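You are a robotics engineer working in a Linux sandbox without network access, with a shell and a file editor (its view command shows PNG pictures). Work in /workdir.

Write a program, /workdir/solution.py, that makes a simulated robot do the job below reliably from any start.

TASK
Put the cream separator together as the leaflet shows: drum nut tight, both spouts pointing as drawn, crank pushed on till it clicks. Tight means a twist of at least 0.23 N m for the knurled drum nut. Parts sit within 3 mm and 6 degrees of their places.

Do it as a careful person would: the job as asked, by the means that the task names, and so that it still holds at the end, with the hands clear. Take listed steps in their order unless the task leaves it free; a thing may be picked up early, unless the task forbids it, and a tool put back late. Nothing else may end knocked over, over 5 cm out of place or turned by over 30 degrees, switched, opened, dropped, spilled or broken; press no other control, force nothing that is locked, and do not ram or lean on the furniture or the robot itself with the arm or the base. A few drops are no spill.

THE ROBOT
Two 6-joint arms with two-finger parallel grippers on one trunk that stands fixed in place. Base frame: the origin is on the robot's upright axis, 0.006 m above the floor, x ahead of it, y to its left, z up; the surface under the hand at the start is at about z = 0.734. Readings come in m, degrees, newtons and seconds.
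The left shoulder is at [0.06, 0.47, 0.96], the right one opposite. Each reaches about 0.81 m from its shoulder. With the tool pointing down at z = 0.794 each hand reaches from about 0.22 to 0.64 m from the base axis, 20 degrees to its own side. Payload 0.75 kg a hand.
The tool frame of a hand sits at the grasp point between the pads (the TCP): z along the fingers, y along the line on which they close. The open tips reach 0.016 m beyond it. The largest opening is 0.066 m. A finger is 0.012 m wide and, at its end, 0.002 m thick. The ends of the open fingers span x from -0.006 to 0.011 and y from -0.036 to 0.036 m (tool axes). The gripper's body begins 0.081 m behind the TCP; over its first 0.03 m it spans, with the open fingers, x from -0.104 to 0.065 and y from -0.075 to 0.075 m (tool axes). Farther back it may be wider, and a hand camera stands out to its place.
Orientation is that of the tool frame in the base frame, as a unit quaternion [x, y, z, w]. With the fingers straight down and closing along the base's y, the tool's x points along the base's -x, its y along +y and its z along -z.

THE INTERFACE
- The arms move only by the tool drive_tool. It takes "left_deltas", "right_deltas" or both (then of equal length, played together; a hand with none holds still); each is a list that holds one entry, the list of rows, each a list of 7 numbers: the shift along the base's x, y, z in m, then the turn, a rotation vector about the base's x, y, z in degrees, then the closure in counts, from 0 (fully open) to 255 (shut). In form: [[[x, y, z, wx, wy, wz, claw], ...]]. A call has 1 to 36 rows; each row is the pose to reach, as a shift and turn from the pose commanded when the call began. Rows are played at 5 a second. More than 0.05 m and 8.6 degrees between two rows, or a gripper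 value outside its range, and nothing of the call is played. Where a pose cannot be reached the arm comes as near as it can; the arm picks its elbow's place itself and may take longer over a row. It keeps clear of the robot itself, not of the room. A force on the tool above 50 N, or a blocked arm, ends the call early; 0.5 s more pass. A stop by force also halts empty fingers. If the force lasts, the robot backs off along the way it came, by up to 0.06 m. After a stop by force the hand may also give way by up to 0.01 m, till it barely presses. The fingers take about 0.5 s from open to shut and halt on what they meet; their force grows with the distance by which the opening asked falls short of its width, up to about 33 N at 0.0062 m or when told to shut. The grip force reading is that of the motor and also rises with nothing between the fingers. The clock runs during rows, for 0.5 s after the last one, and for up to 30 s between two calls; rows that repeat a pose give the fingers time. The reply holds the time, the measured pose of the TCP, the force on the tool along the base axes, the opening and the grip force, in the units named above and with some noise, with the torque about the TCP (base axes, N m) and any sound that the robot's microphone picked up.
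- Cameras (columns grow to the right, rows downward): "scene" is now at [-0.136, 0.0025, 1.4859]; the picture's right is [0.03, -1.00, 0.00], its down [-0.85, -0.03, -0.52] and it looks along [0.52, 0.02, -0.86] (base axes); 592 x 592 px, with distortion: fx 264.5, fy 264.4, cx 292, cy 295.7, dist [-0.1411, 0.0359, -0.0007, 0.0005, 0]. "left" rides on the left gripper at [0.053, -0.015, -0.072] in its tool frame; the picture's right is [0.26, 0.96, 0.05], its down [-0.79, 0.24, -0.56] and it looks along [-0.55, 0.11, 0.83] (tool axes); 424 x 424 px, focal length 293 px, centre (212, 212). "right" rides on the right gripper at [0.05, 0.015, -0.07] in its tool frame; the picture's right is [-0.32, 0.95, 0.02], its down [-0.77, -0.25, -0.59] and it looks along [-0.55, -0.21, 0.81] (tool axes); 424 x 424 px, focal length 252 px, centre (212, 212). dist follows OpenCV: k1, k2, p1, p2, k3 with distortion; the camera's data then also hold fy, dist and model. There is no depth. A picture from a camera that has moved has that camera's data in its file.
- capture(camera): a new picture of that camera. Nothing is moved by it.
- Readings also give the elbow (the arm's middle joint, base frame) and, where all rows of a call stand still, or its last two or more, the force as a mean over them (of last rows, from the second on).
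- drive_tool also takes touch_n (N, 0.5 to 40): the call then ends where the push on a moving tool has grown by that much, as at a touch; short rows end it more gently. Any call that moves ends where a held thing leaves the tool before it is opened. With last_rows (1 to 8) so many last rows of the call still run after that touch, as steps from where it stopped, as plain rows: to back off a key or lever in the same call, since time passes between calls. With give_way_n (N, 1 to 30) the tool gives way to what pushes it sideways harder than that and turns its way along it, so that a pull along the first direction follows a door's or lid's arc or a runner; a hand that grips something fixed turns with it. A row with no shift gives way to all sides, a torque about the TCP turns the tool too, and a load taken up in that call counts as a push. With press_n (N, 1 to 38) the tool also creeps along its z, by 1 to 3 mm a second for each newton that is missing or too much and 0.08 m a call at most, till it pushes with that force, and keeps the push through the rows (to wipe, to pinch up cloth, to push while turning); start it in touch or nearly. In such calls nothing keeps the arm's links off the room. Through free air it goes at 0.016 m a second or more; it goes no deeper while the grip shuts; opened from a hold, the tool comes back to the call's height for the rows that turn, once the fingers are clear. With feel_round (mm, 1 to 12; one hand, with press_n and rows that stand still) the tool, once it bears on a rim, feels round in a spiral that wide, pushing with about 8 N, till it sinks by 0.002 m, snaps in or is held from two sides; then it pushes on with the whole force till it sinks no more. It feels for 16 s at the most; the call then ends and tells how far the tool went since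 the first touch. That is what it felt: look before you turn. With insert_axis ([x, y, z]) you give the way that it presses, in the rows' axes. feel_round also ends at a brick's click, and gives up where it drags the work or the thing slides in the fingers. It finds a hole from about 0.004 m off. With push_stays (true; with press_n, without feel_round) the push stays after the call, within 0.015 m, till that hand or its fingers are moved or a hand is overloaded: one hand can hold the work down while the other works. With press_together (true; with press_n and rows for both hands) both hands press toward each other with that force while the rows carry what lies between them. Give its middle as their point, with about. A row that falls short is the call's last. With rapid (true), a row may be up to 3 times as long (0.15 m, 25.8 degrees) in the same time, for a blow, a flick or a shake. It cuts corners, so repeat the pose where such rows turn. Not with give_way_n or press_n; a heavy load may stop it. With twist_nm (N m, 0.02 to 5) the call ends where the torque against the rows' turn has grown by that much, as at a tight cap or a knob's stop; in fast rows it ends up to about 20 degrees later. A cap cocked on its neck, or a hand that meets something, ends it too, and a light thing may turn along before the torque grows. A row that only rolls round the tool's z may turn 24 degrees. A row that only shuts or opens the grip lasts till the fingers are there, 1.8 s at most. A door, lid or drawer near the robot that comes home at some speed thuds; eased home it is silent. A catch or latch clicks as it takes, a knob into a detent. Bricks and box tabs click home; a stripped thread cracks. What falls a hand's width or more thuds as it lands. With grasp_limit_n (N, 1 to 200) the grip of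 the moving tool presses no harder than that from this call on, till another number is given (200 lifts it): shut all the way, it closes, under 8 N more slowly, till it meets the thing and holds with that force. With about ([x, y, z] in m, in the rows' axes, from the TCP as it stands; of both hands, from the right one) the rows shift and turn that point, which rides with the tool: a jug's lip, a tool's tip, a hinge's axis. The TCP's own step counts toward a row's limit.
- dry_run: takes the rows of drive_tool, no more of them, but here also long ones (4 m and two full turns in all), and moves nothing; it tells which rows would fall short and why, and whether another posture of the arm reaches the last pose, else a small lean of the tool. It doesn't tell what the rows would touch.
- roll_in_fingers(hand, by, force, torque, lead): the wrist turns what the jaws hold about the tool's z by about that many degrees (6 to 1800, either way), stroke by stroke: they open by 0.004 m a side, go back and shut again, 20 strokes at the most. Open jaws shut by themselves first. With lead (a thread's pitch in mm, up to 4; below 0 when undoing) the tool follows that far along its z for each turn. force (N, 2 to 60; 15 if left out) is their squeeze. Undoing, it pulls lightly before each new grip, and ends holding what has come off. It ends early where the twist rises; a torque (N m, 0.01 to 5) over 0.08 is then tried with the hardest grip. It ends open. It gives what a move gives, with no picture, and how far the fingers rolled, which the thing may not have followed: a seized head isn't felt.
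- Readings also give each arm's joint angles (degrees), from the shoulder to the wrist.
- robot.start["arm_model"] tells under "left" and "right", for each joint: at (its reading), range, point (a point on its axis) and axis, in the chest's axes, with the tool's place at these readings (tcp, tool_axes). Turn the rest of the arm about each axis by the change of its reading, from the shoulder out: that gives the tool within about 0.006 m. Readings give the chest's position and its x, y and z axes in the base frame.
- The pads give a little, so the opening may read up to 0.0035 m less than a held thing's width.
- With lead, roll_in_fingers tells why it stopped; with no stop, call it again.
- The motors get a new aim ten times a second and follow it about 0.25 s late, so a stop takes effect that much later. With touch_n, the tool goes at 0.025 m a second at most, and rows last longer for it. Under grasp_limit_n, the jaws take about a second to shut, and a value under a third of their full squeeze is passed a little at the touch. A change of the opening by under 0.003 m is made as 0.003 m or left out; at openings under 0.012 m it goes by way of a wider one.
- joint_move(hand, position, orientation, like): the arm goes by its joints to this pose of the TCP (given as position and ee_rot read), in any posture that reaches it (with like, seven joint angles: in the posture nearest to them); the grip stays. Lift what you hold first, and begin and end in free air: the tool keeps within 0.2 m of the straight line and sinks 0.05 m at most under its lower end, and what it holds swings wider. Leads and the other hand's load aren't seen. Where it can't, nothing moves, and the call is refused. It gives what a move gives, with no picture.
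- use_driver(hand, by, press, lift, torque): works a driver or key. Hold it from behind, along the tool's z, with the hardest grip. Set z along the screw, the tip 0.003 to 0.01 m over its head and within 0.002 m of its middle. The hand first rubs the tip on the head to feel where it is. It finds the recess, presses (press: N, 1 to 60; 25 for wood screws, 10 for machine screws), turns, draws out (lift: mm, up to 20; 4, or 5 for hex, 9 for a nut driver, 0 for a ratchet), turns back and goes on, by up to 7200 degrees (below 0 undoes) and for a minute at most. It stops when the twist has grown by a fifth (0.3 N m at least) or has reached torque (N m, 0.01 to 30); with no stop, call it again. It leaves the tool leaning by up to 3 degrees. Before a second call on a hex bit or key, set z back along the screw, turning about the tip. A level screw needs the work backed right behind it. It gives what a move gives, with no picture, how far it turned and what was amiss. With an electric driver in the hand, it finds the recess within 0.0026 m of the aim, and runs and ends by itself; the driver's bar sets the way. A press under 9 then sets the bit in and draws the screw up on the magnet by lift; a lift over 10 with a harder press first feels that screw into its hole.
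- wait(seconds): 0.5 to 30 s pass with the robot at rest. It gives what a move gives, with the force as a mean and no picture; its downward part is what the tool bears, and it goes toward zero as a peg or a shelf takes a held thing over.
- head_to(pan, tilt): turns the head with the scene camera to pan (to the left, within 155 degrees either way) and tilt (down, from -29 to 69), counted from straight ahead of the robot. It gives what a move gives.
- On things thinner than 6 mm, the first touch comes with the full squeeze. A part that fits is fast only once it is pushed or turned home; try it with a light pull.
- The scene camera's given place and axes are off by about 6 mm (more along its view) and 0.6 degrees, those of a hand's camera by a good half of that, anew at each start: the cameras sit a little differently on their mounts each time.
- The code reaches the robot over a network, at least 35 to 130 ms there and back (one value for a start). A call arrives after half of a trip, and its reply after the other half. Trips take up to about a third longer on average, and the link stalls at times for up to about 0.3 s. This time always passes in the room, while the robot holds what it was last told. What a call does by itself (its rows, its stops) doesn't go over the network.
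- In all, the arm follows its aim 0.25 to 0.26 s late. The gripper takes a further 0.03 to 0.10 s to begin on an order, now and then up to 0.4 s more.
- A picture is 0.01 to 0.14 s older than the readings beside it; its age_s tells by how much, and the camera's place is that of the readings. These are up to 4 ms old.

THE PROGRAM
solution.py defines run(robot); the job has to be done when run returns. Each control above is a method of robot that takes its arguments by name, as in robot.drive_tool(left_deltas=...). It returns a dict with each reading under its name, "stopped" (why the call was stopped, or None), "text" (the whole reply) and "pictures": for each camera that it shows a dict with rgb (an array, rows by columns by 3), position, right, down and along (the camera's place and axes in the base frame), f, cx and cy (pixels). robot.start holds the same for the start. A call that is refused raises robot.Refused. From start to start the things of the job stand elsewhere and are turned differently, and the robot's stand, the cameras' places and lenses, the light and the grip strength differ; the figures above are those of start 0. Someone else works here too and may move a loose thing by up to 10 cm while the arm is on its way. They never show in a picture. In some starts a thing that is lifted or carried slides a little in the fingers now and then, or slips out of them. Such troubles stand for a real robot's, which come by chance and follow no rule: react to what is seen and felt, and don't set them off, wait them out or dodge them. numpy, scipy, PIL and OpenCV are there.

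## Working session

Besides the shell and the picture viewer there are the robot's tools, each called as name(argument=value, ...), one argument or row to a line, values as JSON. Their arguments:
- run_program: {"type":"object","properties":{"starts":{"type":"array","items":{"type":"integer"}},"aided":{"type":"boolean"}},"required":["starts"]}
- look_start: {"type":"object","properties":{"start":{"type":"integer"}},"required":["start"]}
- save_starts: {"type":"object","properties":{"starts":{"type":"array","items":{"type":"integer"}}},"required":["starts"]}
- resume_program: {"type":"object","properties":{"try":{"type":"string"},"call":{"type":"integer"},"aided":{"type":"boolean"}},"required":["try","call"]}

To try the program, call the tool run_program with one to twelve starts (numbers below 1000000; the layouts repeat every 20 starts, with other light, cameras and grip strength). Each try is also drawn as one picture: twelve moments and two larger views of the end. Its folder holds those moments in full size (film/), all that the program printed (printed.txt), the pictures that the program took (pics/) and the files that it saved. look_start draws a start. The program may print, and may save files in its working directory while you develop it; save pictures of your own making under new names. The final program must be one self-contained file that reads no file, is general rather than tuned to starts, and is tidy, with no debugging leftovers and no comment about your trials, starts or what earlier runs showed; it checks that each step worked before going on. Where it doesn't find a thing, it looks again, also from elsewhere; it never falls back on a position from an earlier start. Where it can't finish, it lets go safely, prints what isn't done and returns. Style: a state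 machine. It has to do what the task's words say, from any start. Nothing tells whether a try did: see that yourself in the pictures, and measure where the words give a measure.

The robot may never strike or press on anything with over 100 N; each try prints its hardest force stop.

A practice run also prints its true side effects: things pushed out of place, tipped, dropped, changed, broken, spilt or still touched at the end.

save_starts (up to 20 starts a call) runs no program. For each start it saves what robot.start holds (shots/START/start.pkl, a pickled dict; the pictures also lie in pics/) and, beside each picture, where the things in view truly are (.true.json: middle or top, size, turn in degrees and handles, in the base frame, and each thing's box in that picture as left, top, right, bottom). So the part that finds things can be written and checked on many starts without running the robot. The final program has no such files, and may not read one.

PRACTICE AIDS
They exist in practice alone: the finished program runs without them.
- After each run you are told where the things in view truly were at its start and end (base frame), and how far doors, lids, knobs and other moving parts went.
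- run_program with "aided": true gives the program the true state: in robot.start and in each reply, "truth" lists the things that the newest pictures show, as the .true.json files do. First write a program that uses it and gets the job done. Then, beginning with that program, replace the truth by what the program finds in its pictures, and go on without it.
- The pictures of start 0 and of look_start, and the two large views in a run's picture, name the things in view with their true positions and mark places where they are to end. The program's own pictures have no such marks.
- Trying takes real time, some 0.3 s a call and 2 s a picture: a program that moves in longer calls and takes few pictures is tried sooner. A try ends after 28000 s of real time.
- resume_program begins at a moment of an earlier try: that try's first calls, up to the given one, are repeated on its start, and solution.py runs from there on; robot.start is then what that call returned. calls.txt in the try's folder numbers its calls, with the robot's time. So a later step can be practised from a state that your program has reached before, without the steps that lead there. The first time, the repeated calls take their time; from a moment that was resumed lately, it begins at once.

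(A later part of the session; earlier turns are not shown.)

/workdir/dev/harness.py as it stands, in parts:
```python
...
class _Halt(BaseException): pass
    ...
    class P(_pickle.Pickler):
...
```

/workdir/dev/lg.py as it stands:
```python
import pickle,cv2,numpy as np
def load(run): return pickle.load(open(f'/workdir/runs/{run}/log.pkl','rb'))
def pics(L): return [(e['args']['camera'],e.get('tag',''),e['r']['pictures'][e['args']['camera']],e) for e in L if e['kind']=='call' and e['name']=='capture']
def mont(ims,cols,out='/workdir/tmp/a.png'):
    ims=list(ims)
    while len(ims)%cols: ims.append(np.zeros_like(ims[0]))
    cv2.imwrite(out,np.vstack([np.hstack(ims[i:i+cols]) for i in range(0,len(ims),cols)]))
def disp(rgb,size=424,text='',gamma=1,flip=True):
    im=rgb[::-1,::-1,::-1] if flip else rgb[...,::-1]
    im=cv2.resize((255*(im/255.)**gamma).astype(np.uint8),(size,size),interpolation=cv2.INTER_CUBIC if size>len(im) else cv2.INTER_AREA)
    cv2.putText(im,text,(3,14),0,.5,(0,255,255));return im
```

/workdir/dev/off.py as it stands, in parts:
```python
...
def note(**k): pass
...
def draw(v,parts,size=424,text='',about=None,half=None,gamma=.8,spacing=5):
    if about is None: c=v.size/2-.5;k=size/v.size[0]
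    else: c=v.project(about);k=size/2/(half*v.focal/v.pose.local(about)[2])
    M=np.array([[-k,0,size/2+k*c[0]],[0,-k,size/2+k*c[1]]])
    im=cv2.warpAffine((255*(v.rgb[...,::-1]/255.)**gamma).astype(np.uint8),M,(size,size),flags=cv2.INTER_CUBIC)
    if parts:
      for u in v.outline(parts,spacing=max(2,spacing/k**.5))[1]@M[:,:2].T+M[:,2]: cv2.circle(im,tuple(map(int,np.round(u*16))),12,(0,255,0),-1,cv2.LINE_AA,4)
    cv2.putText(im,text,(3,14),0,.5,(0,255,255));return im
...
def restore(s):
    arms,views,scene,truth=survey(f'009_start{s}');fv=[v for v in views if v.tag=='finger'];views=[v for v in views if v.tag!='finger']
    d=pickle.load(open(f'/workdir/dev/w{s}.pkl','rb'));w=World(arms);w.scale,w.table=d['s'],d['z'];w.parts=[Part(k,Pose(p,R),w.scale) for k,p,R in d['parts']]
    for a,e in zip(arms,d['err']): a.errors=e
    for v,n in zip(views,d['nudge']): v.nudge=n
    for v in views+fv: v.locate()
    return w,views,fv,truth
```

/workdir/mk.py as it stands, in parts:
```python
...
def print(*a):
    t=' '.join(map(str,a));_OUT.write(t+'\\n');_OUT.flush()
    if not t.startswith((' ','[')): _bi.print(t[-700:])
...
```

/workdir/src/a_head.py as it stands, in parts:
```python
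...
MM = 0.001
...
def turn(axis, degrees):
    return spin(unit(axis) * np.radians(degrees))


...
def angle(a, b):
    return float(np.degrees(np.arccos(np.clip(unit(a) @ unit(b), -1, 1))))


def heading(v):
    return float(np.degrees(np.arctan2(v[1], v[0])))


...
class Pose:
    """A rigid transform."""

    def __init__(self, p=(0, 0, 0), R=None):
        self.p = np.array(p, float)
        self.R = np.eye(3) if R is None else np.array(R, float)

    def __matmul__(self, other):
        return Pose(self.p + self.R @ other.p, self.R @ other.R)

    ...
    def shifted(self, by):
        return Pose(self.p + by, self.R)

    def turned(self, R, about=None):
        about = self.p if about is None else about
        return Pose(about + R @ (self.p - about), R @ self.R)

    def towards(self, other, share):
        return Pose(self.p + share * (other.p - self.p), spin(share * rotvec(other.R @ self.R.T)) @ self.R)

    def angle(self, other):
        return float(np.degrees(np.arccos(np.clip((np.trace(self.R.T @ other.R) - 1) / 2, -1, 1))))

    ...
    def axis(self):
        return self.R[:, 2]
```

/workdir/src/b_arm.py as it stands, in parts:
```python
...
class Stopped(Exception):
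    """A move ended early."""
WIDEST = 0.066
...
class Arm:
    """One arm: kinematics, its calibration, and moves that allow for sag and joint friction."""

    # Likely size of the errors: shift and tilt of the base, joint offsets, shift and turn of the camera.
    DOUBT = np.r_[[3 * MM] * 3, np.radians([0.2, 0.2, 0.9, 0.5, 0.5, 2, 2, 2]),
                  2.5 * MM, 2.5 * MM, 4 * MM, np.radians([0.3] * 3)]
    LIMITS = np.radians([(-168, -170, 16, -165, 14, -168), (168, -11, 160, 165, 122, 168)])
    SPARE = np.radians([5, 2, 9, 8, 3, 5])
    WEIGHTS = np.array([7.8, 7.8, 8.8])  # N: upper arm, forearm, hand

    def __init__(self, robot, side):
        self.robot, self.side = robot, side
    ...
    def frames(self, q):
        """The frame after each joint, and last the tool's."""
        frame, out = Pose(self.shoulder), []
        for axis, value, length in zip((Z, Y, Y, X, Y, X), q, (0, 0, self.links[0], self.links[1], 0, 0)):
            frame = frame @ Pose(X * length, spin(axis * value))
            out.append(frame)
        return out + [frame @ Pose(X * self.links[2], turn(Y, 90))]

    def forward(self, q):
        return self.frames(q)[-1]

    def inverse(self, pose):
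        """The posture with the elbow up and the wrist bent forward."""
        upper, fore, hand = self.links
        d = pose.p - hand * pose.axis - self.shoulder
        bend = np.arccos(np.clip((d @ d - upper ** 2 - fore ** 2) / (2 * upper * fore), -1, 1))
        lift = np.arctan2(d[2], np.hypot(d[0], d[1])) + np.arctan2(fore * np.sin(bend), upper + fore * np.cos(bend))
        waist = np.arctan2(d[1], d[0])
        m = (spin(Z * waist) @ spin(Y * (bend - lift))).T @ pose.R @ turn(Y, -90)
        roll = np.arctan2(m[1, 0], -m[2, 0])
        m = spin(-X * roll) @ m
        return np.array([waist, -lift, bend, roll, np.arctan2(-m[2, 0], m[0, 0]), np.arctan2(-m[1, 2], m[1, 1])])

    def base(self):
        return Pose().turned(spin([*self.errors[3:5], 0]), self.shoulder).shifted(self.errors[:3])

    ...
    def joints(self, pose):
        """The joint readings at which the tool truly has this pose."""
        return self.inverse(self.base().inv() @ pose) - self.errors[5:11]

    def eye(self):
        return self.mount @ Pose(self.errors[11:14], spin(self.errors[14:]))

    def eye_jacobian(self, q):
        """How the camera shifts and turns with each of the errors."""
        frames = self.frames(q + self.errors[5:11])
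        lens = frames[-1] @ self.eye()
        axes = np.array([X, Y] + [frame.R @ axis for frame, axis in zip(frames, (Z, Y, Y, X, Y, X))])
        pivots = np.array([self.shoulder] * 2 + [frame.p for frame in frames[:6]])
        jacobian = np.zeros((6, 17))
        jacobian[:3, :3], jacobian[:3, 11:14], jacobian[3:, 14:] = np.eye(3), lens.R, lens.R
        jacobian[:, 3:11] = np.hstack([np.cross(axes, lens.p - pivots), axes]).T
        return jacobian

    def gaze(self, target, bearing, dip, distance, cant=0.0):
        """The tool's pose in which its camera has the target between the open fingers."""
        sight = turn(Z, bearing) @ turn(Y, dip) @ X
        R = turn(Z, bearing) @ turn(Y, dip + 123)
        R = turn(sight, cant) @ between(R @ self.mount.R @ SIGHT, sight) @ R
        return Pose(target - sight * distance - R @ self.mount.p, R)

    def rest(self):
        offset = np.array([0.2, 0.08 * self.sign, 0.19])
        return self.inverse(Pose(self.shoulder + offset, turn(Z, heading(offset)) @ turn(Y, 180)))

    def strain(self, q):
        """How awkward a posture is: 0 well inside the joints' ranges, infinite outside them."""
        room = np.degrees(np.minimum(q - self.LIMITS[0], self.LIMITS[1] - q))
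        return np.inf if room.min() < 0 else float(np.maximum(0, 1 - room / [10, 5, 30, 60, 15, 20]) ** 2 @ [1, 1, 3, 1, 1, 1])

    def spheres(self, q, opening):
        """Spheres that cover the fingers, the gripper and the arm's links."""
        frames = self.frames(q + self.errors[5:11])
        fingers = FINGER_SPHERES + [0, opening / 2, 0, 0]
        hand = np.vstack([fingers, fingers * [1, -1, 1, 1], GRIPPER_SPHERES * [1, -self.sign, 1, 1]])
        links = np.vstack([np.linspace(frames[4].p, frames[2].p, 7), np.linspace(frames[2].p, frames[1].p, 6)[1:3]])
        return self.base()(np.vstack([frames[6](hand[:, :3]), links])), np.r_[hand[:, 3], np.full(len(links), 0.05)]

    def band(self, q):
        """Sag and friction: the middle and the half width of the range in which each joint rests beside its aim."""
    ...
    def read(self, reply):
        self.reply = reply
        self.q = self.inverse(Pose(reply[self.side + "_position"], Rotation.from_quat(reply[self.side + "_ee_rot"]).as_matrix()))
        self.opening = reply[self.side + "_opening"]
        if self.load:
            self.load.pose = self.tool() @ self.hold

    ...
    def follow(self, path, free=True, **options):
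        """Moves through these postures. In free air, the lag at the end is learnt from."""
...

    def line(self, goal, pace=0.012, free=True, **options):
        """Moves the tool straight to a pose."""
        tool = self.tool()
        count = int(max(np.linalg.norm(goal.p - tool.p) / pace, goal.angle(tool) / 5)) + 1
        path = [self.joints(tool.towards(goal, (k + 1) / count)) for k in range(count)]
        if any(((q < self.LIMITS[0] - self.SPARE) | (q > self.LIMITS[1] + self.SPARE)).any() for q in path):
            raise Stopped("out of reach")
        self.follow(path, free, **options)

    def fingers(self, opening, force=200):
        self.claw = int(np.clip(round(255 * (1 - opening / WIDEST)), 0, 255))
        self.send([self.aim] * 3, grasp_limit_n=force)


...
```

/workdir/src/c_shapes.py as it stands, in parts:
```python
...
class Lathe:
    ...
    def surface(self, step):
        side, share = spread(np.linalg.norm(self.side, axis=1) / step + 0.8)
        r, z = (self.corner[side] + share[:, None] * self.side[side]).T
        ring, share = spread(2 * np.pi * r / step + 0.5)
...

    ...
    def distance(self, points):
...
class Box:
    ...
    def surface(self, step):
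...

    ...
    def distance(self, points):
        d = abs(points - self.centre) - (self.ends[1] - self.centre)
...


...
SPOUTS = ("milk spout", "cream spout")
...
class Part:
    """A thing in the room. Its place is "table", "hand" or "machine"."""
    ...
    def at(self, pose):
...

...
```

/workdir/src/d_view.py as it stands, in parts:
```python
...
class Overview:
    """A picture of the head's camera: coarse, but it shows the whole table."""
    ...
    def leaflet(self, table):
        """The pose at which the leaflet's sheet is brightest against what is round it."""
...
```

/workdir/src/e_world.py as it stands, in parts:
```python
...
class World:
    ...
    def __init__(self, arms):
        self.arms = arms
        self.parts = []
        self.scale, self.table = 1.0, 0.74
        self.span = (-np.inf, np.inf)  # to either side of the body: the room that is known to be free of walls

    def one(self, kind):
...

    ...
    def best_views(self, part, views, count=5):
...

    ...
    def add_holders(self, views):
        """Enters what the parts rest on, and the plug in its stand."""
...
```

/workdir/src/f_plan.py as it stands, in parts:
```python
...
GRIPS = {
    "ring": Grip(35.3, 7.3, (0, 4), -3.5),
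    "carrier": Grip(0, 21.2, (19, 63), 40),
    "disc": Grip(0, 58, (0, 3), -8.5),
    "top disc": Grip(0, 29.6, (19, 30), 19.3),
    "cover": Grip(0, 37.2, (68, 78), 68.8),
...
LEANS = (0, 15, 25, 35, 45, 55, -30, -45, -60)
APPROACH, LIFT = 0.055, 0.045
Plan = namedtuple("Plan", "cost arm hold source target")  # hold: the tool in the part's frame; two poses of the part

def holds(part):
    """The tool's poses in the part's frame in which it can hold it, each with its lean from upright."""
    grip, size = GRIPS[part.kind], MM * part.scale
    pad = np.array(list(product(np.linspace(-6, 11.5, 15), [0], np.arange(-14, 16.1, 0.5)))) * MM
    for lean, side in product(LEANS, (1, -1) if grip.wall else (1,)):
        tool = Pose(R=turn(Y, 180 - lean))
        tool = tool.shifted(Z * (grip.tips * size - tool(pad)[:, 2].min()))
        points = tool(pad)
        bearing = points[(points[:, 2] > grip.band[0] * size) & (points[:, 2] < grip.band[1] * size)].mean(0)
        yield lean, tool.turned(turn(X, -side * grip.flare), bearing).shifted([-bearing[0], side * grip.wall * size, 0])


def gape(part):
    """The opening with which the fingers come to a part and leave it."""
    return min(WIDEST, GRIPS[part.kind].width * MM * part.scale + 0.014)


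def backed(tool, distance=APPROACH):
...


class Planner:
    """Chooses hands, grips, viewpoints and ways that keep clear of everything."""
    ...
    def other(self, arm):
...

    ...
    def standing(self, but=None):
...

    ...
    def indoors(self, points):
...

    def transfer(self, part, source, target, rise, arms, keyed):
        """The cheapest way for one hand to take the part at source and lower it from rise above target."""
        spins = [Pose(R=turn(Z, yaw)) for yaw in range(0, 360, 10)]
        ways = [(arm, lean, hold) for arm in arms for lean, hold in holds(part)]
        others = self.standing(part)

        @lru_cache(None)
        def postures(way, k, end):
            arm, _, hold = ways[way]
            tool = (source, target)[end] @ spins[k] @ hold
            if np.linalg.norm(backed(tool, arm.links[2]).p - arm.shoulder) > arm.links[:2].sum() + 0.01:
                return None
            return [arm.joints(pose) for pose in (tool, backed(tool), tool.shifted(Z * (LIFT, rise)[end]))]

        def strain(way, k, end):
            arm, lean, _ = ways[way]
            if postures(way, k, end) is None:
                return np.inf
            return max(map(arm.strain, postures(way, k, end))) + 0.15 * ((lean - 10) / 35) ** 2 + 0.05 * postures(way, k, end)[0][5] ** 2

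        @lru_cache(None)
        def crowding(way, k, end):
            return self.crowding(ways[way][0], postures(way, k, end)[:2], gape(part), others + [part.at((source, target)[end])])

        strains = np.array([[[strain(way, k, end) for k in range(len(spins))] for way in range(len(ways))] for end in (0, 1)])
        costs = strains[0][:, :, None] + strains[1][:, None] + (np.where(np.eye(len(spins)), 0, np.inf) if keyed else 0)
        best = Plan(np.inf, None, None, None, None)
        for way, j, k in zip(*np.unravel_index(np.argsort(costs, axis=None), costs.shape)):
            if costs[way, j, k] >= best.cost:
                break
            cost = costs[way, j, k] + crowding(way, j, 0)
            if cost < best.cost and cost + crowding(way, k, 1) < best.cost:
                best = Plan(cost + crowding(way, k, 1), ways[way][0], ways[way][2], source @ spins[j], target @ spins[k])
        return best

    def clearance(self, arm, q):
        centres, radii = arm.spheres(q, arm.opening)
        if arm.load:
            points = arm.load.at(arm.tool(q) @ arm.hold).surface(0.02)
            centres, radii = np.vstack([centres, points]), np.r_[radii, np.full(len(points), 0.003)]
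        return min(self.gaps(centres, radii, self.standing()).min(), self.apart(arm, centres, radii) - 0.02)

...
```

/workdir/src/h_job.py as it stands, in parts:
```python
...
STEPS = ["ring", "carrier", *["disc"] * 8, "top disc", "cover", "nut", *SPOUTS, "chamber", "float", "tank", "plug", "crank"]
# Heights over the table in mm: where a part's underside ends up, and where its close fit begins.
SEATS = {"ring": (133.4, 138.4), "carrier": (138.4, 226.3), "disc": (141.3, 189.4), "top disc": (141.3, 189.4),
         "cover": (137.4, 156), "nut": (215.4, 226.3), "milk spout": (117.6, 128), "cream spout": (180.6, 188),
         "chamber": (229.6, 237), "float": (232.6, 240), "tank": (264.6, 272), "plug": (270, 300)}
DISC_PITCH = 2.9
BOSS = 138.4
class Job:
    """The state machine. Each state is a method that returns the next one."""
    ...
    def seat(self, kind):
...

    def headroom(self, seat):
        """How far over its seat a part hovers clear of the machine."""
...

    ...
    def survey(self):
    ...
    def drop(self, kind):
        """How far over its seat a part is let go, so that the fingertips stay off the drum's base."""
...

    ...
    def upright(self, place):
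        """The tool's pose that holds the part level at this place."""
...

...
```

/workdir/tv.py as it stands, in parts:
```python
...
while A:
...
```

View /workdir/start0/pics/000_scene.png

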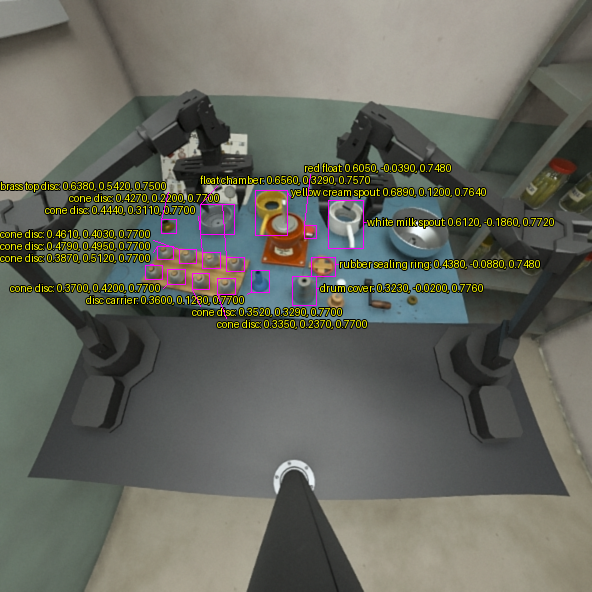

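```bash
cd /workdir && ls runs runs/012_start5 tmp && head -c 5000 runs/012_start5/out.txt
```

```text
runs:
002_start1
003_start0
004_start0
005_start0
006_start0
007_start0
008_start0
009_start0
009_start1
009_start2
009_start3
009_start4
009_start5
009_start6
009_start7
009_start8
009_start9
010_start0
011_start3
012_start0
012_start3
012_start5

runs/012_start5:
calls.txt
film
film.png
log.pkl
out.txt
pics
printed.txt
solution.py

tmp:
a.png
b.png
log.pkl
m0.png
m1.png
m2.png
m3.png
m4.png
o1
o2
[0] SURVEY 0 ring  cpu 0
   find tank 76 [0.644, -0.347]
   find milk spout 82 37 0 [0.606, 0.155]
   find cream spout 88 1 [0.573, -0.107]
   find chamber 67 [0.512, 0.404]
   find ring 75 41 34 [0.451, -0.168]
   find float 89 24 17 [0.433, -0.026]
   find disc 84 81 64 60 56 46 42 35 28 [0.38, 0.24]
   find cover 67 [0.367, 0.013]
   find carrier 76 0 [0.322, 0.103]
   find stand 73 37 31 [0.286, -0.144]
   find nut 83 23 [0.262, 0.005]
   find top disc 62 [0.297, 0.576]
   find crank 70 11 9 [0.495, -0.295]
[62] CHOOSE 0 ring  cpu 26
   plan 2.49 right lean 45 q [ 56. -24.  61. -53.  67. 119.] [ 56. -34.  54.  15.  26. -26.]
[62] APPROACH 0 ring  cpu 27
   track ring [65] merit 86 68 86 moved [-0.3  0.9  1. ] [-0. -0. -0.] on body  nudge []
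[65] GRASP 0 ring  cpu 27
   [67] miss [-0.8 -1.9 -0.5] 0.3deg open 21.0 F [2.5 2.2 3.4] T [-0.26, 0.07, -0.3]
   [68] miss [-3.  -1.2 -2.8] 0.8deg open 21.0 F [-14.1  -3.1   5.1] T [-0.23, 0.07, -0.32]
   [69] miss [-0.3  0.8  0.1] 0.4deg open 21.0 F [-14.1  -3.2   5.8] T [-0.15, 0.04, -0.22]
   [70] miss [ 0.2  0.3 -0.5] 0.2deg open 21.0 F [-11.3  -1.9   4.6] T [-0.29, 0.12, -0.3]
   [71] miss [ 0.5  0.3 -0.5] 0.2deg open 6.2 F [-9.8 -1.8  4.8] T [-0.29, 0.06, -0.31]
[72] CARRY 0 ring  cpu 27
[74] ALIGN 0 ring  cpu 27
   track ring [77, 76] merit 52 67 43 moved [ 2.5 -2.   1.5] [-3.8 -2.9 -0.1] on body [  2.5  -1.2 253.9] nudge []
[77] LOWER 0 ring  cpu 28
   [78] miss [ 2.5 -0.3  6.3] 0.4deg open 6.2 F [17.6  0.8  2.7] T [-0.41, 0.18, 0.11]
   [79] miss [-0.2 -0.8 -4.9] 0.2deg open 6.2 F [ 3.  -0.4  5.2] T [-0.38, 0.21, 0.1]
   [80] miss [ 0.8  0.2 -0.1] 0.1deg open 6.2 F [ 2.9 -0.8  4. ] T [-0.38, 0.2, 0.15]
   [81] miss [-0.9 -0.   0.1] 0.3deg open 6.2 F [ 3.6 -0.8  5. ] T [-0.33, 0.21, 0.15]
   track ring [82, 83] merit 66 63 39 moved [-1.5 -1.4 -0.2] [-1.   0.6  0. ] on body [ -1.5  -1.3 157.6] nudge []
   [84] miss [-0.2 -0.9 -0.4] 0.4deg open 6.2 F [ 3.3 -1.2  4.5] T [-0.34, 0.19, 0.19]
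   [85] miss [-0.2  0.6  0.4] 0.2deg open 6.2 F [ 3.  -0.2  4.6] T [-0.32, 0.22, 0.2]
   [86] miss [ 0.   0.5 -0.1] 0.2deg open 6.2 F [ 3.2 -0.3  5. ] T [-0.31, 0.22, 0.18]
   [87] miss [ 0.3  0.7 -0.8] 0.2deg open 6.2 F [ 1.2 -0.9  3.9] T [-0.29, 0.25, 0.18]
   [88] miss [-1.1 -0.1 -3.7] 0.5deg open 6.2 F [ 4.1 -0.2 -5.9] T [0.35, -0.2, -0.19]
[88] RELEASE 0 ring  cpu 28
[91] VERIFY 0 ring  cpu 28
   track ring [92, 93] merit 64 61 41 moved [ 0.3 -0.2  0.1] [ 1.2 -0.7 -0. ] on body [  0.3  -0.2 133.5] nudge []
[93] CHOOSE 1 carrier  cpu 28
   plan 0.15 left lean 15 q [-55. -52.  96.   1.  31.  -6.] [-44. -46.  58.  -1.  64.   0.]
[93] APPROACH 1 carrier  cpu 28
   track carrier [97] merit 68 68 68 moved [0.4 0.7 0.3] [0. 0. 0.] on body  nudge []
[97] GRASP 1 carrier  cpu 29
   [99] miss [3.5 1.1 2. ] 0.6deg open 33.9 F [-10.9  -0.2   4.2] T [0.27, 0.19, 0.03]
   [100] miss [-0.1 -1.3 -0.7] 0.3deg open 33.9 F [-0.4  0.4  4.4] T [0.31, 0.18, -0.06]
   [101] miss [ 0.7 -0.6  0.9] 0.3deg open 33.9 F [-9.4 -1.5  5.1] T [0.34, 0.17, 0.02]
   [102] miss [ 0.6 -0.2 -0.1] 0.4deg open 33.9 F [-10.6  -1.3   3. ] T [0.23, 0.1, -0.05]
   [103] miss [1.3 0.3 0.2] 0.6deg open 19.0 F [-8.3 -0.   3.6] T [0.28, 0.24, 0.03]
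[104] CARRY 1 carrier  cpu 29
[105] ALIGN 1 carrier  cpu 29
   track carrier [108, 107] merit 70 68 68 moved [ 0.6 -0.3  0.6] [ 0.1  0.1 -0. ] on body [ -0.7   0.3 247.5] nudge []
[108] LOWER 1 carrier  cpu 29
   [109] miss [ 1.   0.1 -2.2] 0.5deg open 19.0 F [24.4  1.1  5.3] T [0.2, 0.29, -0.01]
   [110] miss [ 0.8 -0.   0.7] 0.3deg open 19.0 F [-8.2 -0.9 -5. ] T [-0.27, -0.23, 0.01]
   [111] miss [ 0.1 -0.2  2.8] 0.0deg open 19.0 F [ 8.3 -0.8 -1.2] T [-0.21, -0.25, 0.03]
   [112] miss [-0.  -0.1 -1.9] 0.2deg open 19.0 F [22.1 -0.5  6. ] T [0.3, 0.21, 0.01]
   [113] miss [-0.1 -0.1 -0.7] 0.2deg open 19.0 F [21.6 -0.4  4.3] T [0.3, 0.19, -0.01]
   [114] miss [-0.7 -0.  -0.5] 0.2deg open 19.0 F [21.1  0.   3.3] T [0.29, 0.23, 0.06]
   [115] miss [-0.9  0.8 -0.3] 0.2deg open 19.0 F [ 6.8 -0.1  6.2] T [0.16, 0.26, 0.03]
   [116] miss [-1.   0.1  1.2] 0.4deg open 19.0 F [6.1 0.3 5.1] T [0.23, 0.22, 0.01]
   [117] miss [-0.7  0.2  3.1] 0.6deg open 19.0 F [3.3 0.6 4.2] T [0.25, 0.3, 0.03]
   [118] miss [-0.8  0.4  2.7] 0.5deg open 19.0 F [-10.    0.6  -1.1] T [-0.14, 0.0, 0.0]
[118] RELEASE 1 carrier  cpu 29
[121] VERIFY 1 carrier  cpu 29
   track carrier [122, 123] merit 59 68 70 56 moved [ 0.4 -0.4  3.9] [-1.1 -1.4  0. ] on body [  0.4  -0.5 142.6] nudge []
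[123] CHOOSE 2 disc  cpu 30
   plan 1.07 left lean 15 q [-14. -66. 132. -24.  35. 146.] [-41. -43.  59. -11.  62.  37.]
[123] APPROACH 2 disc  cpu 31
   track disc [125] merit 77 77 38 moved [1.4 0.1 0.6] [0. 0. 0.] on body  nudge []
[125] GRASP 2 disc  cpu 31
   [126] miss [0.2 1.  1.6] 0.5deg open 66.1 F [1.9 1.6 5. ] T [0.05, 0.33, -0.1]
   [127] miss [ 0.1  0.  -1. ] 0.2deg open 66.1 F [3.4 1.8 6.8] T [0.03, 0.35, -0.08]
   [128] miss [ 0.  -0.4 -0.1] 0.3deg open 66.1 F [3.1 1.2 6. ] T [0.02, 0.3, -0.15]
   [129] miss [-
```

```bash
cd /workdir && sed -n 52,64p runs/012_start5/calls.txt | cut -c1-100; ./tv.py 2 800 012:5 p60 p62
```

```text
52 100.5 s drive_tool
53 100.5 s capture
54 104.5 s drive_tool
55 104.6 s capture
56 108.2 s drive_tool
57 108.3 s capture
58 115.9 s drive_tool
59 146.4 s drive_tool
60 146.5 s capture
61 150.6 s drive_tool
62 150.6 s capture
63 159.0 s drive_tool
64 161.2 s drive_tool
```

View /workdir/tmp/a.png

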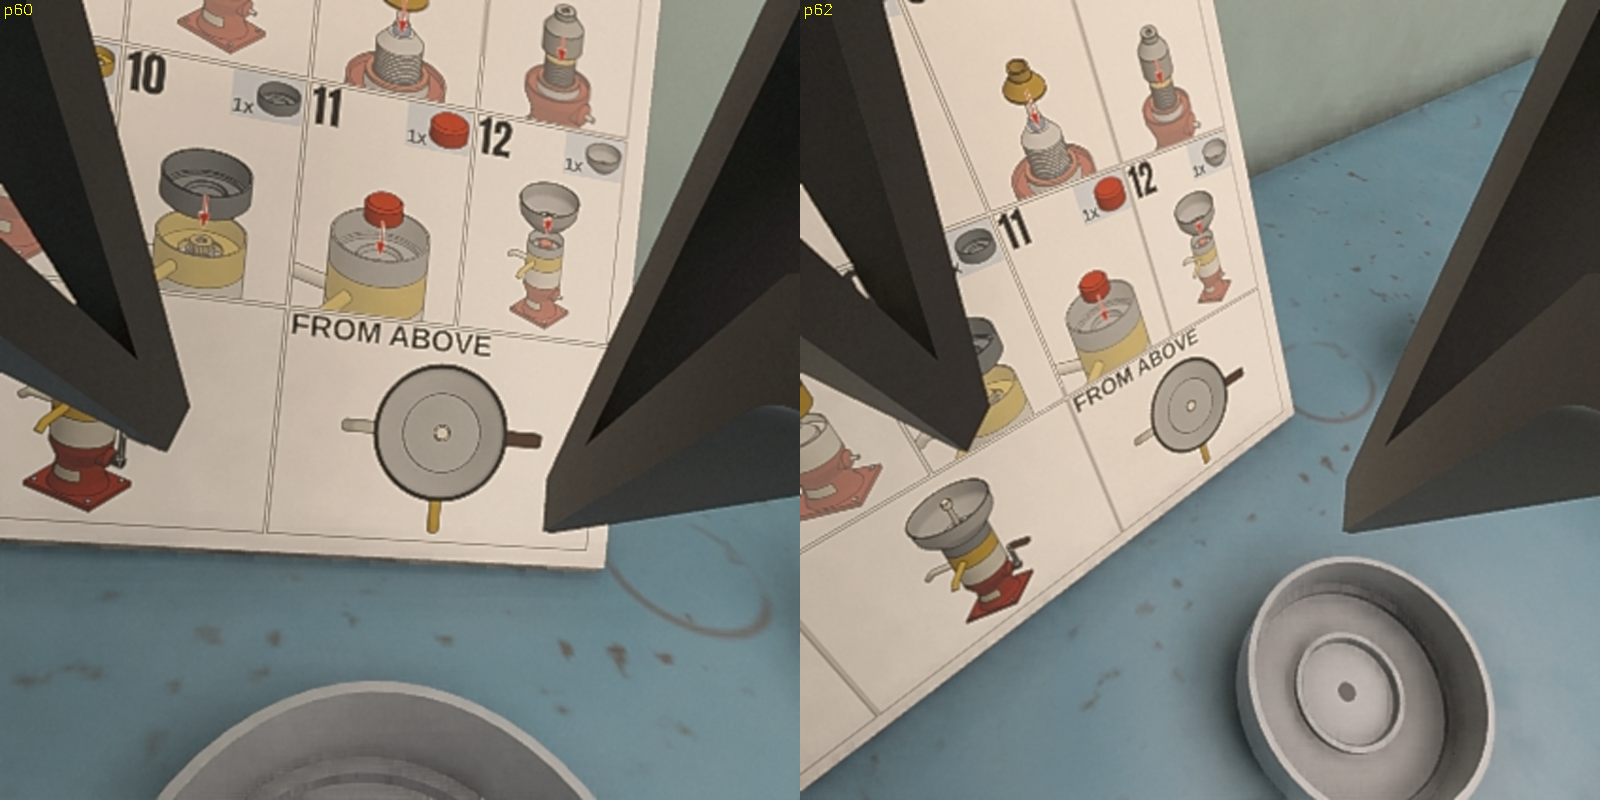

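```bash
cd /workdir && cp -r src old/src_ctx3 && python - <<'EOF'
import re
def sub(f,a,b):
    s=open(f).read();assert s.count(a)==1,(f,a,s.count(a));open(f,'w').write(s.replace(a,b))
def cut(f,a,b,new):
    s=open(f).read();i=s.index(a);j=s.index(b,i);open(f,'w').write(s[:i]+new+s[j:])
open('dev/ed.py','w').write('''def sub(f,a,b):
    f='/workdir/src/'+f if '/' not in f else f
    s=open(f).read();assert s.count(a)==1,(f,a,s.count(a));open(f,'w').write(s.replace(a,b))
def cut(f,a,b,new):
    f='/workdir/src/'+f if '/' not in f else f
    s=open(f).read();assert s.count(a)==1,(f,a,s.count(a));i=s.index(a);j=s.index(b,i+1) if b else len(s);open(f,'w').write(s[:i]+new+s[j:])
''')
f='src/a_head.py'
sub(f,'"""A rigid transform."""','"""A rigid transform; products and shifts also work on arrays of them."""')
sub(f,'Pose(self.p + self.R @ other.p, self.R @ other.R)','Pose(self.p + (self.R @ other.p[..., None])[..., 0], self.R @ other.R)')
sub(f,'return self.R[:, 2]','return self.R[..., 2]')
f='src/b_arm.py'
cut(f,'''        d = pose.p - hand * pose.axis - self.shoulder''','    def base(self)','''        x, y, z = np.moveaxis(pose.p - hand * pose.axis - self.shoulder, -1, 0)
        bend = np.arccos(np.clip((x * x + y * y + z * z - upper ** 2 - fore ** 2) / (2 * upper * fore), -1, 1))
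        lift = np.arctan2(z, np.hypot(x, y)) + np.arctan2(fore * np.sin(bend), upper + fore * np.cos(bend))
        waist, slope = np.arctan2(y, x), (bend - lift)[..., None]
        out = np.stack([np.cos(waist), np.sin(waist), 0 * waist], axis=-1)
        along, aside, under = ((axis[..., None] * pose.R).sum(-2) for axis in (
            out * np.cos(slope) - Z * np.sin(slope), out[..., [1, 0, 2]] * [-1, 1, 1], -out * np.sin(slope) - Z * np.cos(slope)))
        return np.stack([waist, -lift, bend, np.arctan2(aside[..., 2], under[..., 2]),
                         np.arccos(np.clip(along[..., 2], -1, 1)), np.arctan2(along[..., 1], -along[..., 0])], axis=-1)

''')
cut(f,'''        return np.inf if room.min() < 0''','    def spheres','''        cost = np.maximum(0, 1 - room / [10, 5, 30, 60, 15, 20]) ** 2 @ [1, 1, 3, 1, 1, 1]
        return cost + np.where(room.min(-1) < 0, np.inf, 0)

''')
cut(f,'''    def eye_jacobian(self, q):''','    def gaze','''    def jacobian(self, q, point):
        """How a point that rides on the tool shifts and turns with each joint."""
        frames = self.frames(q + self.errors[5:11])[:6]
        axes = np.array([frame.R @ axis for frame, axis in zip(frames, self.AXES)])
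        return np.hstack([np.cross(axes, point - np.array([frame.p for frame in frames])), axes]).T

    def eye_jacobian(self, q):
        """How the camera shifts and turns with each of the errors."""
        lens = self.forward(q + self.errors[5:11]) @ self.eye()
        jacobian = np.zeros((6, 17))
        jacobian[:3, :3], jacobian[:3, 11:14], jacobian[3:, 14:] = np.eye(3), lens.R, lens.R
        jacobian[:, 3:5] = np.hstack([np.cross([X, Y], lens.p - self.shoulder), [X, Y]]).T
        jacobian[:, 5:11] = self.jacobian(q, lens.p)
        return jacobian

''')
sub(f,'zip((Z, Y, Y, X, Y, X), q,','zip(self.AXES, q,')
sub(f,'''    # Likely size of the errors''','''    AXES = (Z, Y, Y, X, Y, X)
    # Likely size of the errors''')
cut(f,'''    def line(self, goal''','    def fingers','''    def easiest(self, goal):
        """A posture for the pose. The big joints overshoot as they turn back, so a slight lean may spare them that."""
        q = self.joints(goal)
        jacobian = self.jacobian(q, goal(self.hold.p) if self.load else goal.p) * np.repeat([1, 0.04], 3)[:, None]
        options = []
        for still in ([], [1], [2], [1, 2]):
            change, moving = np.zeros(6), np.setdiff1d(range(6), still)
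            change[still] = (self.q - q)[still]
            change[moving] = np.linalg.lstsq(jacobian[:, moving], -jacobian @ change, rcond=None)[0]
            reverses = (q + change - self.q) * self.sliding < -1e-6
            options.append((np.linalg.norm(jacobian @ change) + reverses @ [0, 0.8, 0.4, 0, 0, 0] * MM, q + change))
        return min(options, key=lambda option: option[0])[1]

    def line(self, goal, pace=0.012, free=True, **options):
        """Moves the tool straight to a pose."""
        tool, goal = self.tool(), self.tool(self.easiest(goal))
        count = int(max(np.linalg.norm(goal.p - tool.p) / pace, goal.angle(tool) / 5)) + 1
        path = np.array([self.joints(tool.towards(goal, (k + 1) / count)) for k in range(count)])
        if ((path < self.LIMITS[0] - self.SPARE) | (path > self.LIMITS[1] + self.SPARE)).any():
            raise Stopped("out of reach")
        self.follow(path, free, **options)

    def settle(self, goal, within=MM):
        """Moves to a pose in free air and corrects what is left of the way."""
        for _ in range(4):
            self.line(goal)
            note(kind="miss", arm=self, goal=goal)
            point = self.hold.p if self.load else np.zeros(3)
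            if np.linalg.norm((self.tool()(point) - goal(point)) * [1, 1, 0.6]) < within:
                break

''')
f='src/f_plan.py'
cut(f,'''    def transfer(self''','    def clearance','''    def transfer(self, part, source, target, rise, limit=np.inf):
        """The cheapest way for one hand to take the part at source and lower it from rise above target."""
        spins = np.array([turn(Z, yaw) for yaw in range(0, 360, 10)])
        ways = [(arm, lean, hold) for arm in self.world.arms for lean, hold in holds(part.kind, part.scale)]
        ends, others = (source, target), self.standing(part)
        postures, strains = {}, np.zeros((2, len(ways), len(spins)))
        for end, (way, (arm, lean, hold)) in product((0, 1), enumerate(ways)):
            tool = ends[end] @ Pose(R=spins) @ hold
            q = postures[end, way] = np.array([arm.joints(pose) for pose in (tool, backed(tool), tool.shifted(Z * (LIFT, rise)[end]))])
            strains[end, way] = arm.strain(q).max(0) + 0.15 * ((lean - 10) / 35) ** 2 + 0.05 * q[0, :, 5] ** 2

        @lru_cache(None)
        def crowding(end, way, k):
            return self.crowding(ways[way][0], postures[end, way][:2, k], gape(part), others + [part.at(ends[end])])

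        costs = strains[0][:, :, None] + strains[1][:, None]
        if part.kind in SPOUTS:
            costs += np.where(np.eye(len(spins)), 0, np.inf)
        best = Plan(limit, None, None, None, None)
        for way, j, k in zip(*np.unravel_index(np.argsort(costs, axis=None), costs.shape)):
            if costs[way, j, k] >= best.cost:
                break
            cost = costs[way, j, k] + crowding(0, way, j)
            if cost < best.cost and cost + crowding(1, way, k) < best.cost:
                best = Plan(cost + crowding(1, way, k), ways[way][0], ways[way][2], source @ Pose(R=spins[j]), target @ Pose(R=spins[k]))
        return best

    def spots(self, part):
        """Poses in which the part would stand free on the table, the handiest first."""
        world, others = self.world, self.standing(part)
        low, high = world.bench.min(0), world.bench.max(0)
        places = [xy for xy in product(*(np.arange(a, b, 0.035) for a, b in zip(low, high)))
                  if cv2.pointPolygonTest(world.bench, xy, False) > 0]
        places.sort(key=lambda xy: np.linalg.norm((xy - world.one("body").pose.p[:2] * [0.6, 0.5]) * [0.7, 1]))
        for xy, yaw in product(places, range(0, 360, 30) if part.kind in SPOUTS else [0]):
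            pose = Pose([*xy, world.table], turn(Z, yaw))
            points = part.at(pose).surface(0.02)
            if all(other.distance(points, 0.03).min() > 0.018 for other in others):
                yield pose

    def relay(self, part, seat, rise, limit=np.inf):
        """The cheapest transfer to a spot on the table from which the part can then be taken to its seat."""
        best, found = Plan(limit, None, None, None, None), 0
        for spot in self.spots(part):
            second = self.transfer(part, spot, seat, rise, best.cost)
            first = self.transfer(part, part.pose, spot.shifted(Z * tiptoe(part)), LIFT, best.cost - second.cost) if second.arm else second
            if first.arm:
                best = first._replace(cost=first.cost + second.cost)
            found += best.cost < np.inf
            if found > 150:
                break
        return best

''')
cut(f,'def holds(part):','def gape','''@lru_cache(None)
def holds(kind, scale):
    """The tool's poses in a part's frame in which it can hold it, each with its lean from upright."""
    grip, size, result = GRIPS[kind], MM * scale, []
    pad = np.array(list(product(np.linspace(-6, 11.5, 15), [0], np.arange(-14, 16.1, 0.5)))) * MM
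    for lean, side in product(LEANS, (1, -1) if grip.wall else (1,)):
        tool = Pose(R=turn(Y, 180 - lean))
        tool = tool.shifted(Z * (grip.tips * size - tool(pad)[:, 2].min()))
        points = tool(pad)
        bearing = points[(points[:, 2] > grip.band[0] * size) & (points[:, 2] < grip.band[1] * size)].mean(0)
        result.append((lean, tool.turned(turn(X, -side * grip.flare), bearing).shifted([-bearing[0], side * grip.wall * size, 0])))
    return result


def tiptoe(part):
    """How far over the table a part is let go, so that the fingertips stay off it."""
    return max(0.5, 1 - GRIPS[part.kind].tips * part.scale) * MM


''')
sub('src/e_world.py','''        self.span =''','''        self.bench = None  # a polygon that is known to lie on the table
        self.span =''')
EOF
cat > dev/t9.py <<'EOF'
import off
from off import *
rng=np.random.default_rng(1)
for s in map(int,sys.argv[1:]):
    w,views,fv,truth=restore(s);w.parts[0].place='machine';t=time.time();w.add_holders(views)
    w.bench=cv2.convexHull(np.float32([p.pose.p[:2] for p in w.parts]))[:,0]
    sc=survey(f'009_start{s}')[2];lp=Overview(sc).leaflet(w.table);w.parts.append(Part('leaflet',lp,1))
    J=Job.__new__(Job);J.world=w;J.arms=w.arms;J.planner=Planner(w);J.bearings={"milk spout": rng.choice([0,45,90,135,180]), "cream spout":  rng.choice([0,45,90,135,180])};out=[str(list(map(int,J.bearings.values())))]
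    for a in w.arms: a.q=a.rest();a.opening=WIDEST
    for J.done,kind in enumerate(STEPS[:-1]):
        part=[p for p in w.parts if p.kind==kind and p.place=='table'][0];seat=J.seat(kind);tg=seat.shifted(Z*J.drop(kind));f=lambda p:'%s%d/%.1f'%(p.arm.side[0],round(angle(p.hold.axis,-Z)*np.sign(-p.hold.R[2,0]+1e-6)),p.cost) if p.arm else 'NONE'
        p=J.planner.transfer(part,part.pose,tg,J.headroom(seat));o=f(p)
        if p.cost>5:
            t0=time.time();r=J.planner.relay(part,tg,J.headroom(seat),p.cost-1);o+='>'+f(r)+'(%.0fs)'%(time.time()-t0)
        if kind!='disc' or p.cost>3:out.append('%s %s'%(kind[:5],o))
        part.pose=seat;part.place='machine'
    print(s,' '.join(out),'%.0fs'%(time.time()-t))
EOF
sed -i 's/"disc": (141.3, 189.4), "top disc": (141.3, 189.4)/"disc": (142.8, 189.4), "top disc": (142.8, 189.4)/; s/DISC_PITCH = 2.9/DISC_PITCH = 4.45/' src/h_job.py
cd dev; (timeout 550 python t9.py 0 1 2 3 4 > ../tmp/o1 2>&1 &) ; timeout 550 python t9.py 5 6 7 8 9; sleep 20; cat ../tmp/o1
```

```text
5 [90, 90] ring r45/2.4 carri l15/0.1 top d l15/0.2 cover l25/0.1 nut l15/0.5 milk  NONE>l15/1.2(30s) cream r45/1.5 chamb l15/0.1 float l35/2.4 tank r46/1.0 plug l45/0.4 39s
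6 [135, 180] ring l35/3.6 carri l0/0.1 top d l15/0.1 cover l0/0.0 nut l0/0.5 milk  l15/0.5 cream l35/2.4 chamb l0/0.1 float l15/0.3 tank NONE>r17/0.2(4s) plug l25/0.2 14s
7 [0, 0] ring NONE>NONE(8s) carri l15/0.0 top d l15/0.0 cover l15/0.0 nut r55/2.5 milk  l15/0.5 cream NONE>r55/5.2(12s) chamb l15/0.1 float NONE>NONE(25s) tank r55/3.7 plug l35/0.4 54s
8 [180, 180] ring r45/2.6 carri l35/0.4 top d l35/0.3 cover l45/0.5 nut r45/1.1 milk  NONE>r15/1.4(9s) cream NONE>l15/0.9(9s) chamb l35/0.8 float l-30/4.5 tank r46/1.4 plug l-60/3.5 27s
9 [45, 45] ring r55/3.4 carri l25/0.2 top d l25/0.3 cover l45/0.4 nut l25/0.5 milk  l25/0.6 cream r55/3.1 chamb l25/0.3 float l25/0.7 tank r55/2.6 plug l45/0.8 8s
```

```bash
cd /workdir; sleep 5; cat tmp/o1; cd dev; python - <<'EOF'
from off import *
for s in range(10):
    w,views,fv,truth=restore(s);b=w.parts[0];print(s,np.round(b.pose.p,3).tolist(),'yaw %.0f'%heading(b.pose.R[:,0]),'s %.3f'%w.scale,[round(float(np.linalg.norm((b.pose.p-a.shoulder)[:2])),3) for a in w.arms],{k:np.round(w.one(k).pose.p[:2],2).tolist() for k in('ring','float','nut','crank')}, np.round(w.arms[0].links,3).tolist())
EOF
```

```text
0 [0.512, 0.05, 0.735] yaw -6 s 1.055 [0.617, 0.689] {'ring': [0.44, -0.09], 'float': [0.61, -0.04], 'nut': [0.31, -0.39], 'crank': [0.38, -0.23]} [0.306, 0.3, 0.2]
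1 [0.497, 0.057, 0.75] yaw 5 s 1.021 [0.602, 0.685] {'ring': [0.45, -0.16], 'float': [0.34, -0.2], 'nut': [0.46, -0.45], 'crank': [0.44, -0.25]} [0.306, 0.3, 0.2]
2 [0.512, 0.053, 0.734] yaw -13 s 0.972 [0.615, 0.691] {'ring': [0.46, -0.16], 'float': [0.3, -0.01], 'nut': [0.35, -0.32], 'crank': [0.37, -0.31]} [0.306, 0.3, 0.2]
3 [0.521, 0.025, 0.745] yaw 2 s 1.007 [0.641, 0.676] {'ring': [0.33, -0.34], 'float': [0.61, 0.44], 'nut': [0.3, 0.01], 'crank': [0.49, -0.1]} [0.306, 0.3, 0.2]
4 [0.516, -0.089, 0.746] yaw -14 s 0.952 [0.721, 0.594] {'ring': [0.46, -0.29], 'float': [0.38, -0.01], 'nut': [0.36, -0.11], 'crank': [0.3, -0.44]} [0.306, 0.3, 0.2]
5 [0.458, 0.084, 0.738] yaw 6 s 0.931 [0.555, 0.682] {'ring': [0.45, -0.17], 'float': [0.43, -0.03], 'nut': [0.26, 0.0], 'crank': [0.49, -0.3]} [0.306, 0.3, 0.2]
6 [0.469, 0.264, 0.747] yaw 7 s 0.969 [0.458, 0.841] {'ring': [0.39, -0.1], 'float': [0.34, 0.18], 'nut': [0.5, 0.13], 'crank': [0.43, 0.03]} [0.306, 0.3, 0.2]
7 [0.474, 0.136, 0.735] yaw 7 s 0.945 [0.532, 0.734] {'ring': [0.43, -0.02], 'float': [0.56, 0.14], 'nut': [0.55, -0.11], 'crank': [0.37, -0.14]} [0.306, 0.3, 0.2]
8 [0.509, 0.038, 0.735] yaw -5 s 1.037 [0.623, 0.678] {'ring': [0.43, -0.21], 'float': [0.41, 0.08], 'nut': [0.4, -0.35], 'crank': [0.35, -0.29]} [0.306, 0.3, 0.2]
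9 [0.509, 0.089, 0.734] yaw 0 s 0.938 [0.588, 0.717] {'ring': [0.52, -0.07], 'float': [0.49, 0.61], 'nut': [0.34, -0.08], 'crank': [0.44, -0.19]} [0.306, 0.3, 0.2]
```

```bash
cd /workdir; sleep 30; cat tmp/o1; ps aux | grep t9 | head -3; cd dev; python - <<'EOF'
from off import *
w,views,fv,truth=restore(7);w.parts[0].place='machine';w.add_holders(views)
J=Job.__new__(Job);J.world=w;J.arms=w.arms;J.planner=P=Planner(w);J.done=0;J.bearings={}
for p in w.parts:
    if p.kind not in('disc','peg'):print(p.kind,np.round(p.pose.p,3).tolist(),round(heading(p.pose.R[:,0])))
for kind in('ring','float'):
  part=w.one(kind);seat=J.seat(kind).shifted(Z*J.drop(kind))
  for arm in w.arms:
    for lean,hold in holds(kind,w.scale):
        o=[]
        for end in(part.pose,seat):
            r=[]
            for yaw in range(0,360,10):
                tool=end@Pose(R=turn(Z,yaw))@hold;q=np.array([arm.joints(t) for t in(tool,backed(tool),tool.shifted(Z*.045))])
                if arm.strain(q).max()<np.inf: r.append(P.crowding(arm,q[:2],gape(part),P.standing(part)+[part.at(end)]))
            o.append((len(r),int(np.isfinite(r).sum())))
        if o[0][0]: print(kind,arm.side,lean,o)
EOF
```

```text
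0 [90, 90] ring r45/2.0 carri l35/0.4 top d l35/0.3 cover l45/0.5 nut r45/2.0 milk  NONE>r25/1.5(8s) cream NONE>NONE(18s) chamb l35/0.7 float NONE>r55/3.5(19s) tank r46/2.6 plug l-60/3.2 56s
1 [135, 180] ring r45/3.2 carri l35/0.3 top d l35/0.5 cover r55/1.1 nut r45/1.4 milk  l45/2.4 cream NONE>r25/1.4(9s) chamb l25/0.5 float NONE>r0/1.4(17s) tank r46/2.5 plug l-60/2.3 35s
2 [0, 0] ring r45/2.2 carri r55/0.9 top d l35/0.4 cover l35/0.2 nut r45/1.4 milk  NONE>r45/2.4(11s) cream NONE>l15/0.8(8s) chamb l25/0.4 float l35/1.8 tank r46/1.6 plug l-60/1.7 27s
3 [180, 180] ring r45/2.9 carri l45/0.5 top d l45/0.6 cover l45/0.4 nut l35/0.8 milk  NONE>r25/2.0(18s) cream l45/2.9 chamb l35/0.9 float l35/2.8 tank r46/1.5 plug l-60/4.9 26s
4 [45, 45] ring r-45/2.5 carri r35/0.3 disc NONE>NONE(10s) top d l55/1.4 cover r35/0.3 nut r25/0.6 milk  NONE>l35/1.6(13s) cream NONE>r35/1.9(11s) chamb l55/3.4 float r25/0.9 tank r26/0.3 plug r-60/1.5 41s
agent     3518  0.0  0.0   4320  2676 ?        S    15:21   0:00 grep t9
body [0.474, 0.136, 0.735] 7
tank [0.651, -0.325, 0.735] 0
milk spout [0.482, 0.305, 0.735] 20
cream spout [0.64, -0.002, 0.735] -73
chamber [0.57, 0.487, 0.735] 0
ring [0.43, -0.022, 0.745] 0
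float [0.565, 0.139, 0.735] 0
cover [0.367, 0.111, 0.735] 0
carrier [0.351, -0.066, 0.735] 0
top disc [0.459, 0.687, 0.735] 0
stand [0.327, 0.042, 0.735] 0
nut [0.549, -0.108, 0.735] 0
crank [0.367, -0.143, 0.746] -159
board [0.31, 0.327, 0.735] -174
cross [0.427, -0.021, 0.735] 79
plug [0.327, 0.042, 0.74] 0
ring left 0 [(11, 0), (34, 0)]
ring left 0 [(10, 0), (33, 0)]
ring left 15 [(13, 0), (25, 0)]
ring left 15 [(14, 0), (25, 0)]
ring left 25 [(14, 0), (22, 0)]
ring left 25 [(14, 0), (22, 0)]
ring left 35 [(14, 0), (21, 21)]
ring left 35 [(14, 0), (21, 21)]
ring left 45 [(10, 0), (18, 18)]
ring left 45 [(12, 0), (17, 17)]
ring left 55 [(12, 0), (17, 17)]
ring left 55 [(12, 0), (18, 18)]
ring left -30 [(13, 0), (20, 0)]
ring left -30 [(13, 0), (20, 0)]
ring left -45 [(12, 0), (17, 17)]
ring left -45 [(10, 0), (18, 18)]
ring left -60 [(11, 0), (18, 18)]
ring left -60 [(11, 0), (18, 18)]
ring right 0 [(21, 0), (0, 0)]
ring right 0 [(21, 0), (0, 0)]
ring right 15 [(19, 0), (0, 0)]
ring right 15 [(19, 2), (0, 0)]
ring right 25 [(19, 0), (0, 0)]
ring right 25 [(19, 1), (0, 0)]
ring right 35 [(16, 0), (0, 0)]
ring right 35 [(16, 0), (0, 0)]
ring right 45 [(13, 0), (3, 3)]
ring right 45 [(13, 0), (2, 2)]
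ring right 55 [(13, 0), (6, 6)]
ring right 55 [(13, 0), (4, 4)]
ring right -30 [(17, 2), (0, 0)]
ring right -30 [(17, 1), (0, 0)]
ring right -45 [(13, 0), (3, 3)]
ring right -45 [(13, 0), (3, 3)]
ring right -60 [(14, 0), (5, 5)]
ring right -60 [(13, 0), (4, 4)]
float left 15 [(15, 0), (18, 18)]
float left 25 [(16, 0), (18, 18)]
float left 35 [(15, 0), (18, 18)]
float left 45 [(12, 0), (18, 18)]
float left 55 [(13, 0), (16, 16)]
float left -30 [(14, 0), (16, 16)]
float left -45 [(11, 0), (18, 18)]
float left -60 [(11, 0), (16, 16)]
```

```bash
cd /workdir/dev; cat > why.py <<'EOF'
def why(P,part,end,rise=.045,arms=None):
    w=P.world
    for arm in arms or w.arms:
        for lean,hold in holds(part.kind,w.scale):
            c=Counter()
            for yaw in range(0,360,10):
                tool=end@Pose(R=turn(Z,yaw))@hold;q=np.array([arm.joints(t) for t in(tool,backed(tool),tool.shifted(Z*rise))])
                if arm.strain(q).max()<np.inf:
                    worst=(1,'')
                    for k in(0,1):
                        ce,r=arm.spheres(q[k],gape(part))
                        if not P.indoors(ce): worst=min(worst,(-1,'wall'))
                        g=ce[:,2]-w.table-r;worst=min(worst,(g.min(),'table'))
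                        for o in P.standing(part)+[part.at(end),P.stand]:
                            g=o.distance(ce)-r;worst=min(worst,(g.min(),'%s/r%.0f'%(o.kind,r[g.argmin()]*1e3)))
                    c['ok' if worst[0]>0 else worst[1]]+=1
            if c: print(part.kind,arm.side,lean,dict(c.most_common(5)))
EOF
python - <<'EOF'
from off import *
exec(open('why.py').read())
w,views,fv,truth=restore(7);w.parts[0].place='machine';w.add_holders(views);P=Planner(w)
why(P,w.one('ring'),w.one('ring').pose,arms=w.arms[1:])
mont([draw(v,[w.one('ring'),w.one('cross')],400,'',w.one('ring').pose.p,.07) for v in w.best_views(w.one('ring'),views,3)],3)
EOF
```

```text
ring right 0 {'cross/r1': 19, 'body/r31': 1, 'cross/r2': 1}
ring right 0 {'cross/r1': 20, 'cross/r2': 1}
ring right 15 {'cross/r1': 16, 'plug/r21': 2, 'cross/r2': 1}
ring right 15 {'cross/r1': 17, 'ok': 2}
ring right 25 {'cross/r1': 13, 'plug/r21': 3, 'carrier/r17': 1, 'cross/r2': 1, 'body/r21': 1}
ring right 25 {'cross/r1': 14, 'carrier/r17': 2, 'cross/r2': 2, 'ok': 1}
ring right 35 {'cross/r1': 8, 'plug/r21': 4, 'plug/r16': 1, 'carrier/r10': 1, 'cross/r2': 1}
ring right 35 {'cross/r1': 8, 'carrier/r17': 3, 'plug/r17': 3, 'cross/r2': 1, 'carrier/r10': 1}
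ring right 45 {'cross/r1': 4, 'plug/r21': 3, 'plug/r40': 2, 'cross/r2': 2, 'carrier/r11': 1}
ring right 45 {'cross/r1': 5, 'carrier/r17': 3, 'plug/r40': 2, 'cross/r2': 1, 'carrier/r10': 1}
ring right 55 {'cross/r1': 3, 'plug/r40': 2, 'plug/r21': 2, 'carrier/r21': 2, 'carrier/r10': 2}
ring right 55 {'carrier/r21': 4, 'cross/r1': 4, 'plug/r21': 2, 'carrier/r17': 1, 'cross/r2': 1}
ring right -30 {'cross/r1': 9, 'plug/r31': 2, 'cross/r2': 2, 'ok': 2, 'plug/r25': 1}
ring right -30 {'cross/r1': 7, 'plug/r21': 4, 'plug/r25': 2, 'plug/r31': 1, 'carrier/r10': 1}
ring right -45 {'carrier/r21': 4, 'cross/r1': 4, 'plug/r40': 2, 'carrier/r10': 1, 'carrier/r11': 1}
ring right -45 {'cross/r1': 4, 'plug/r21': 3, 'plug/r40': 2, 'cross/r2': 2, 'carrier/r11': 1}
ring right -60 {'table': 12, 'carrier/r21': 1, 'crank/r31': 1}
ring right -60 {'table': 11, 'plug/r40': 1, 'crank/r31': 1}
```

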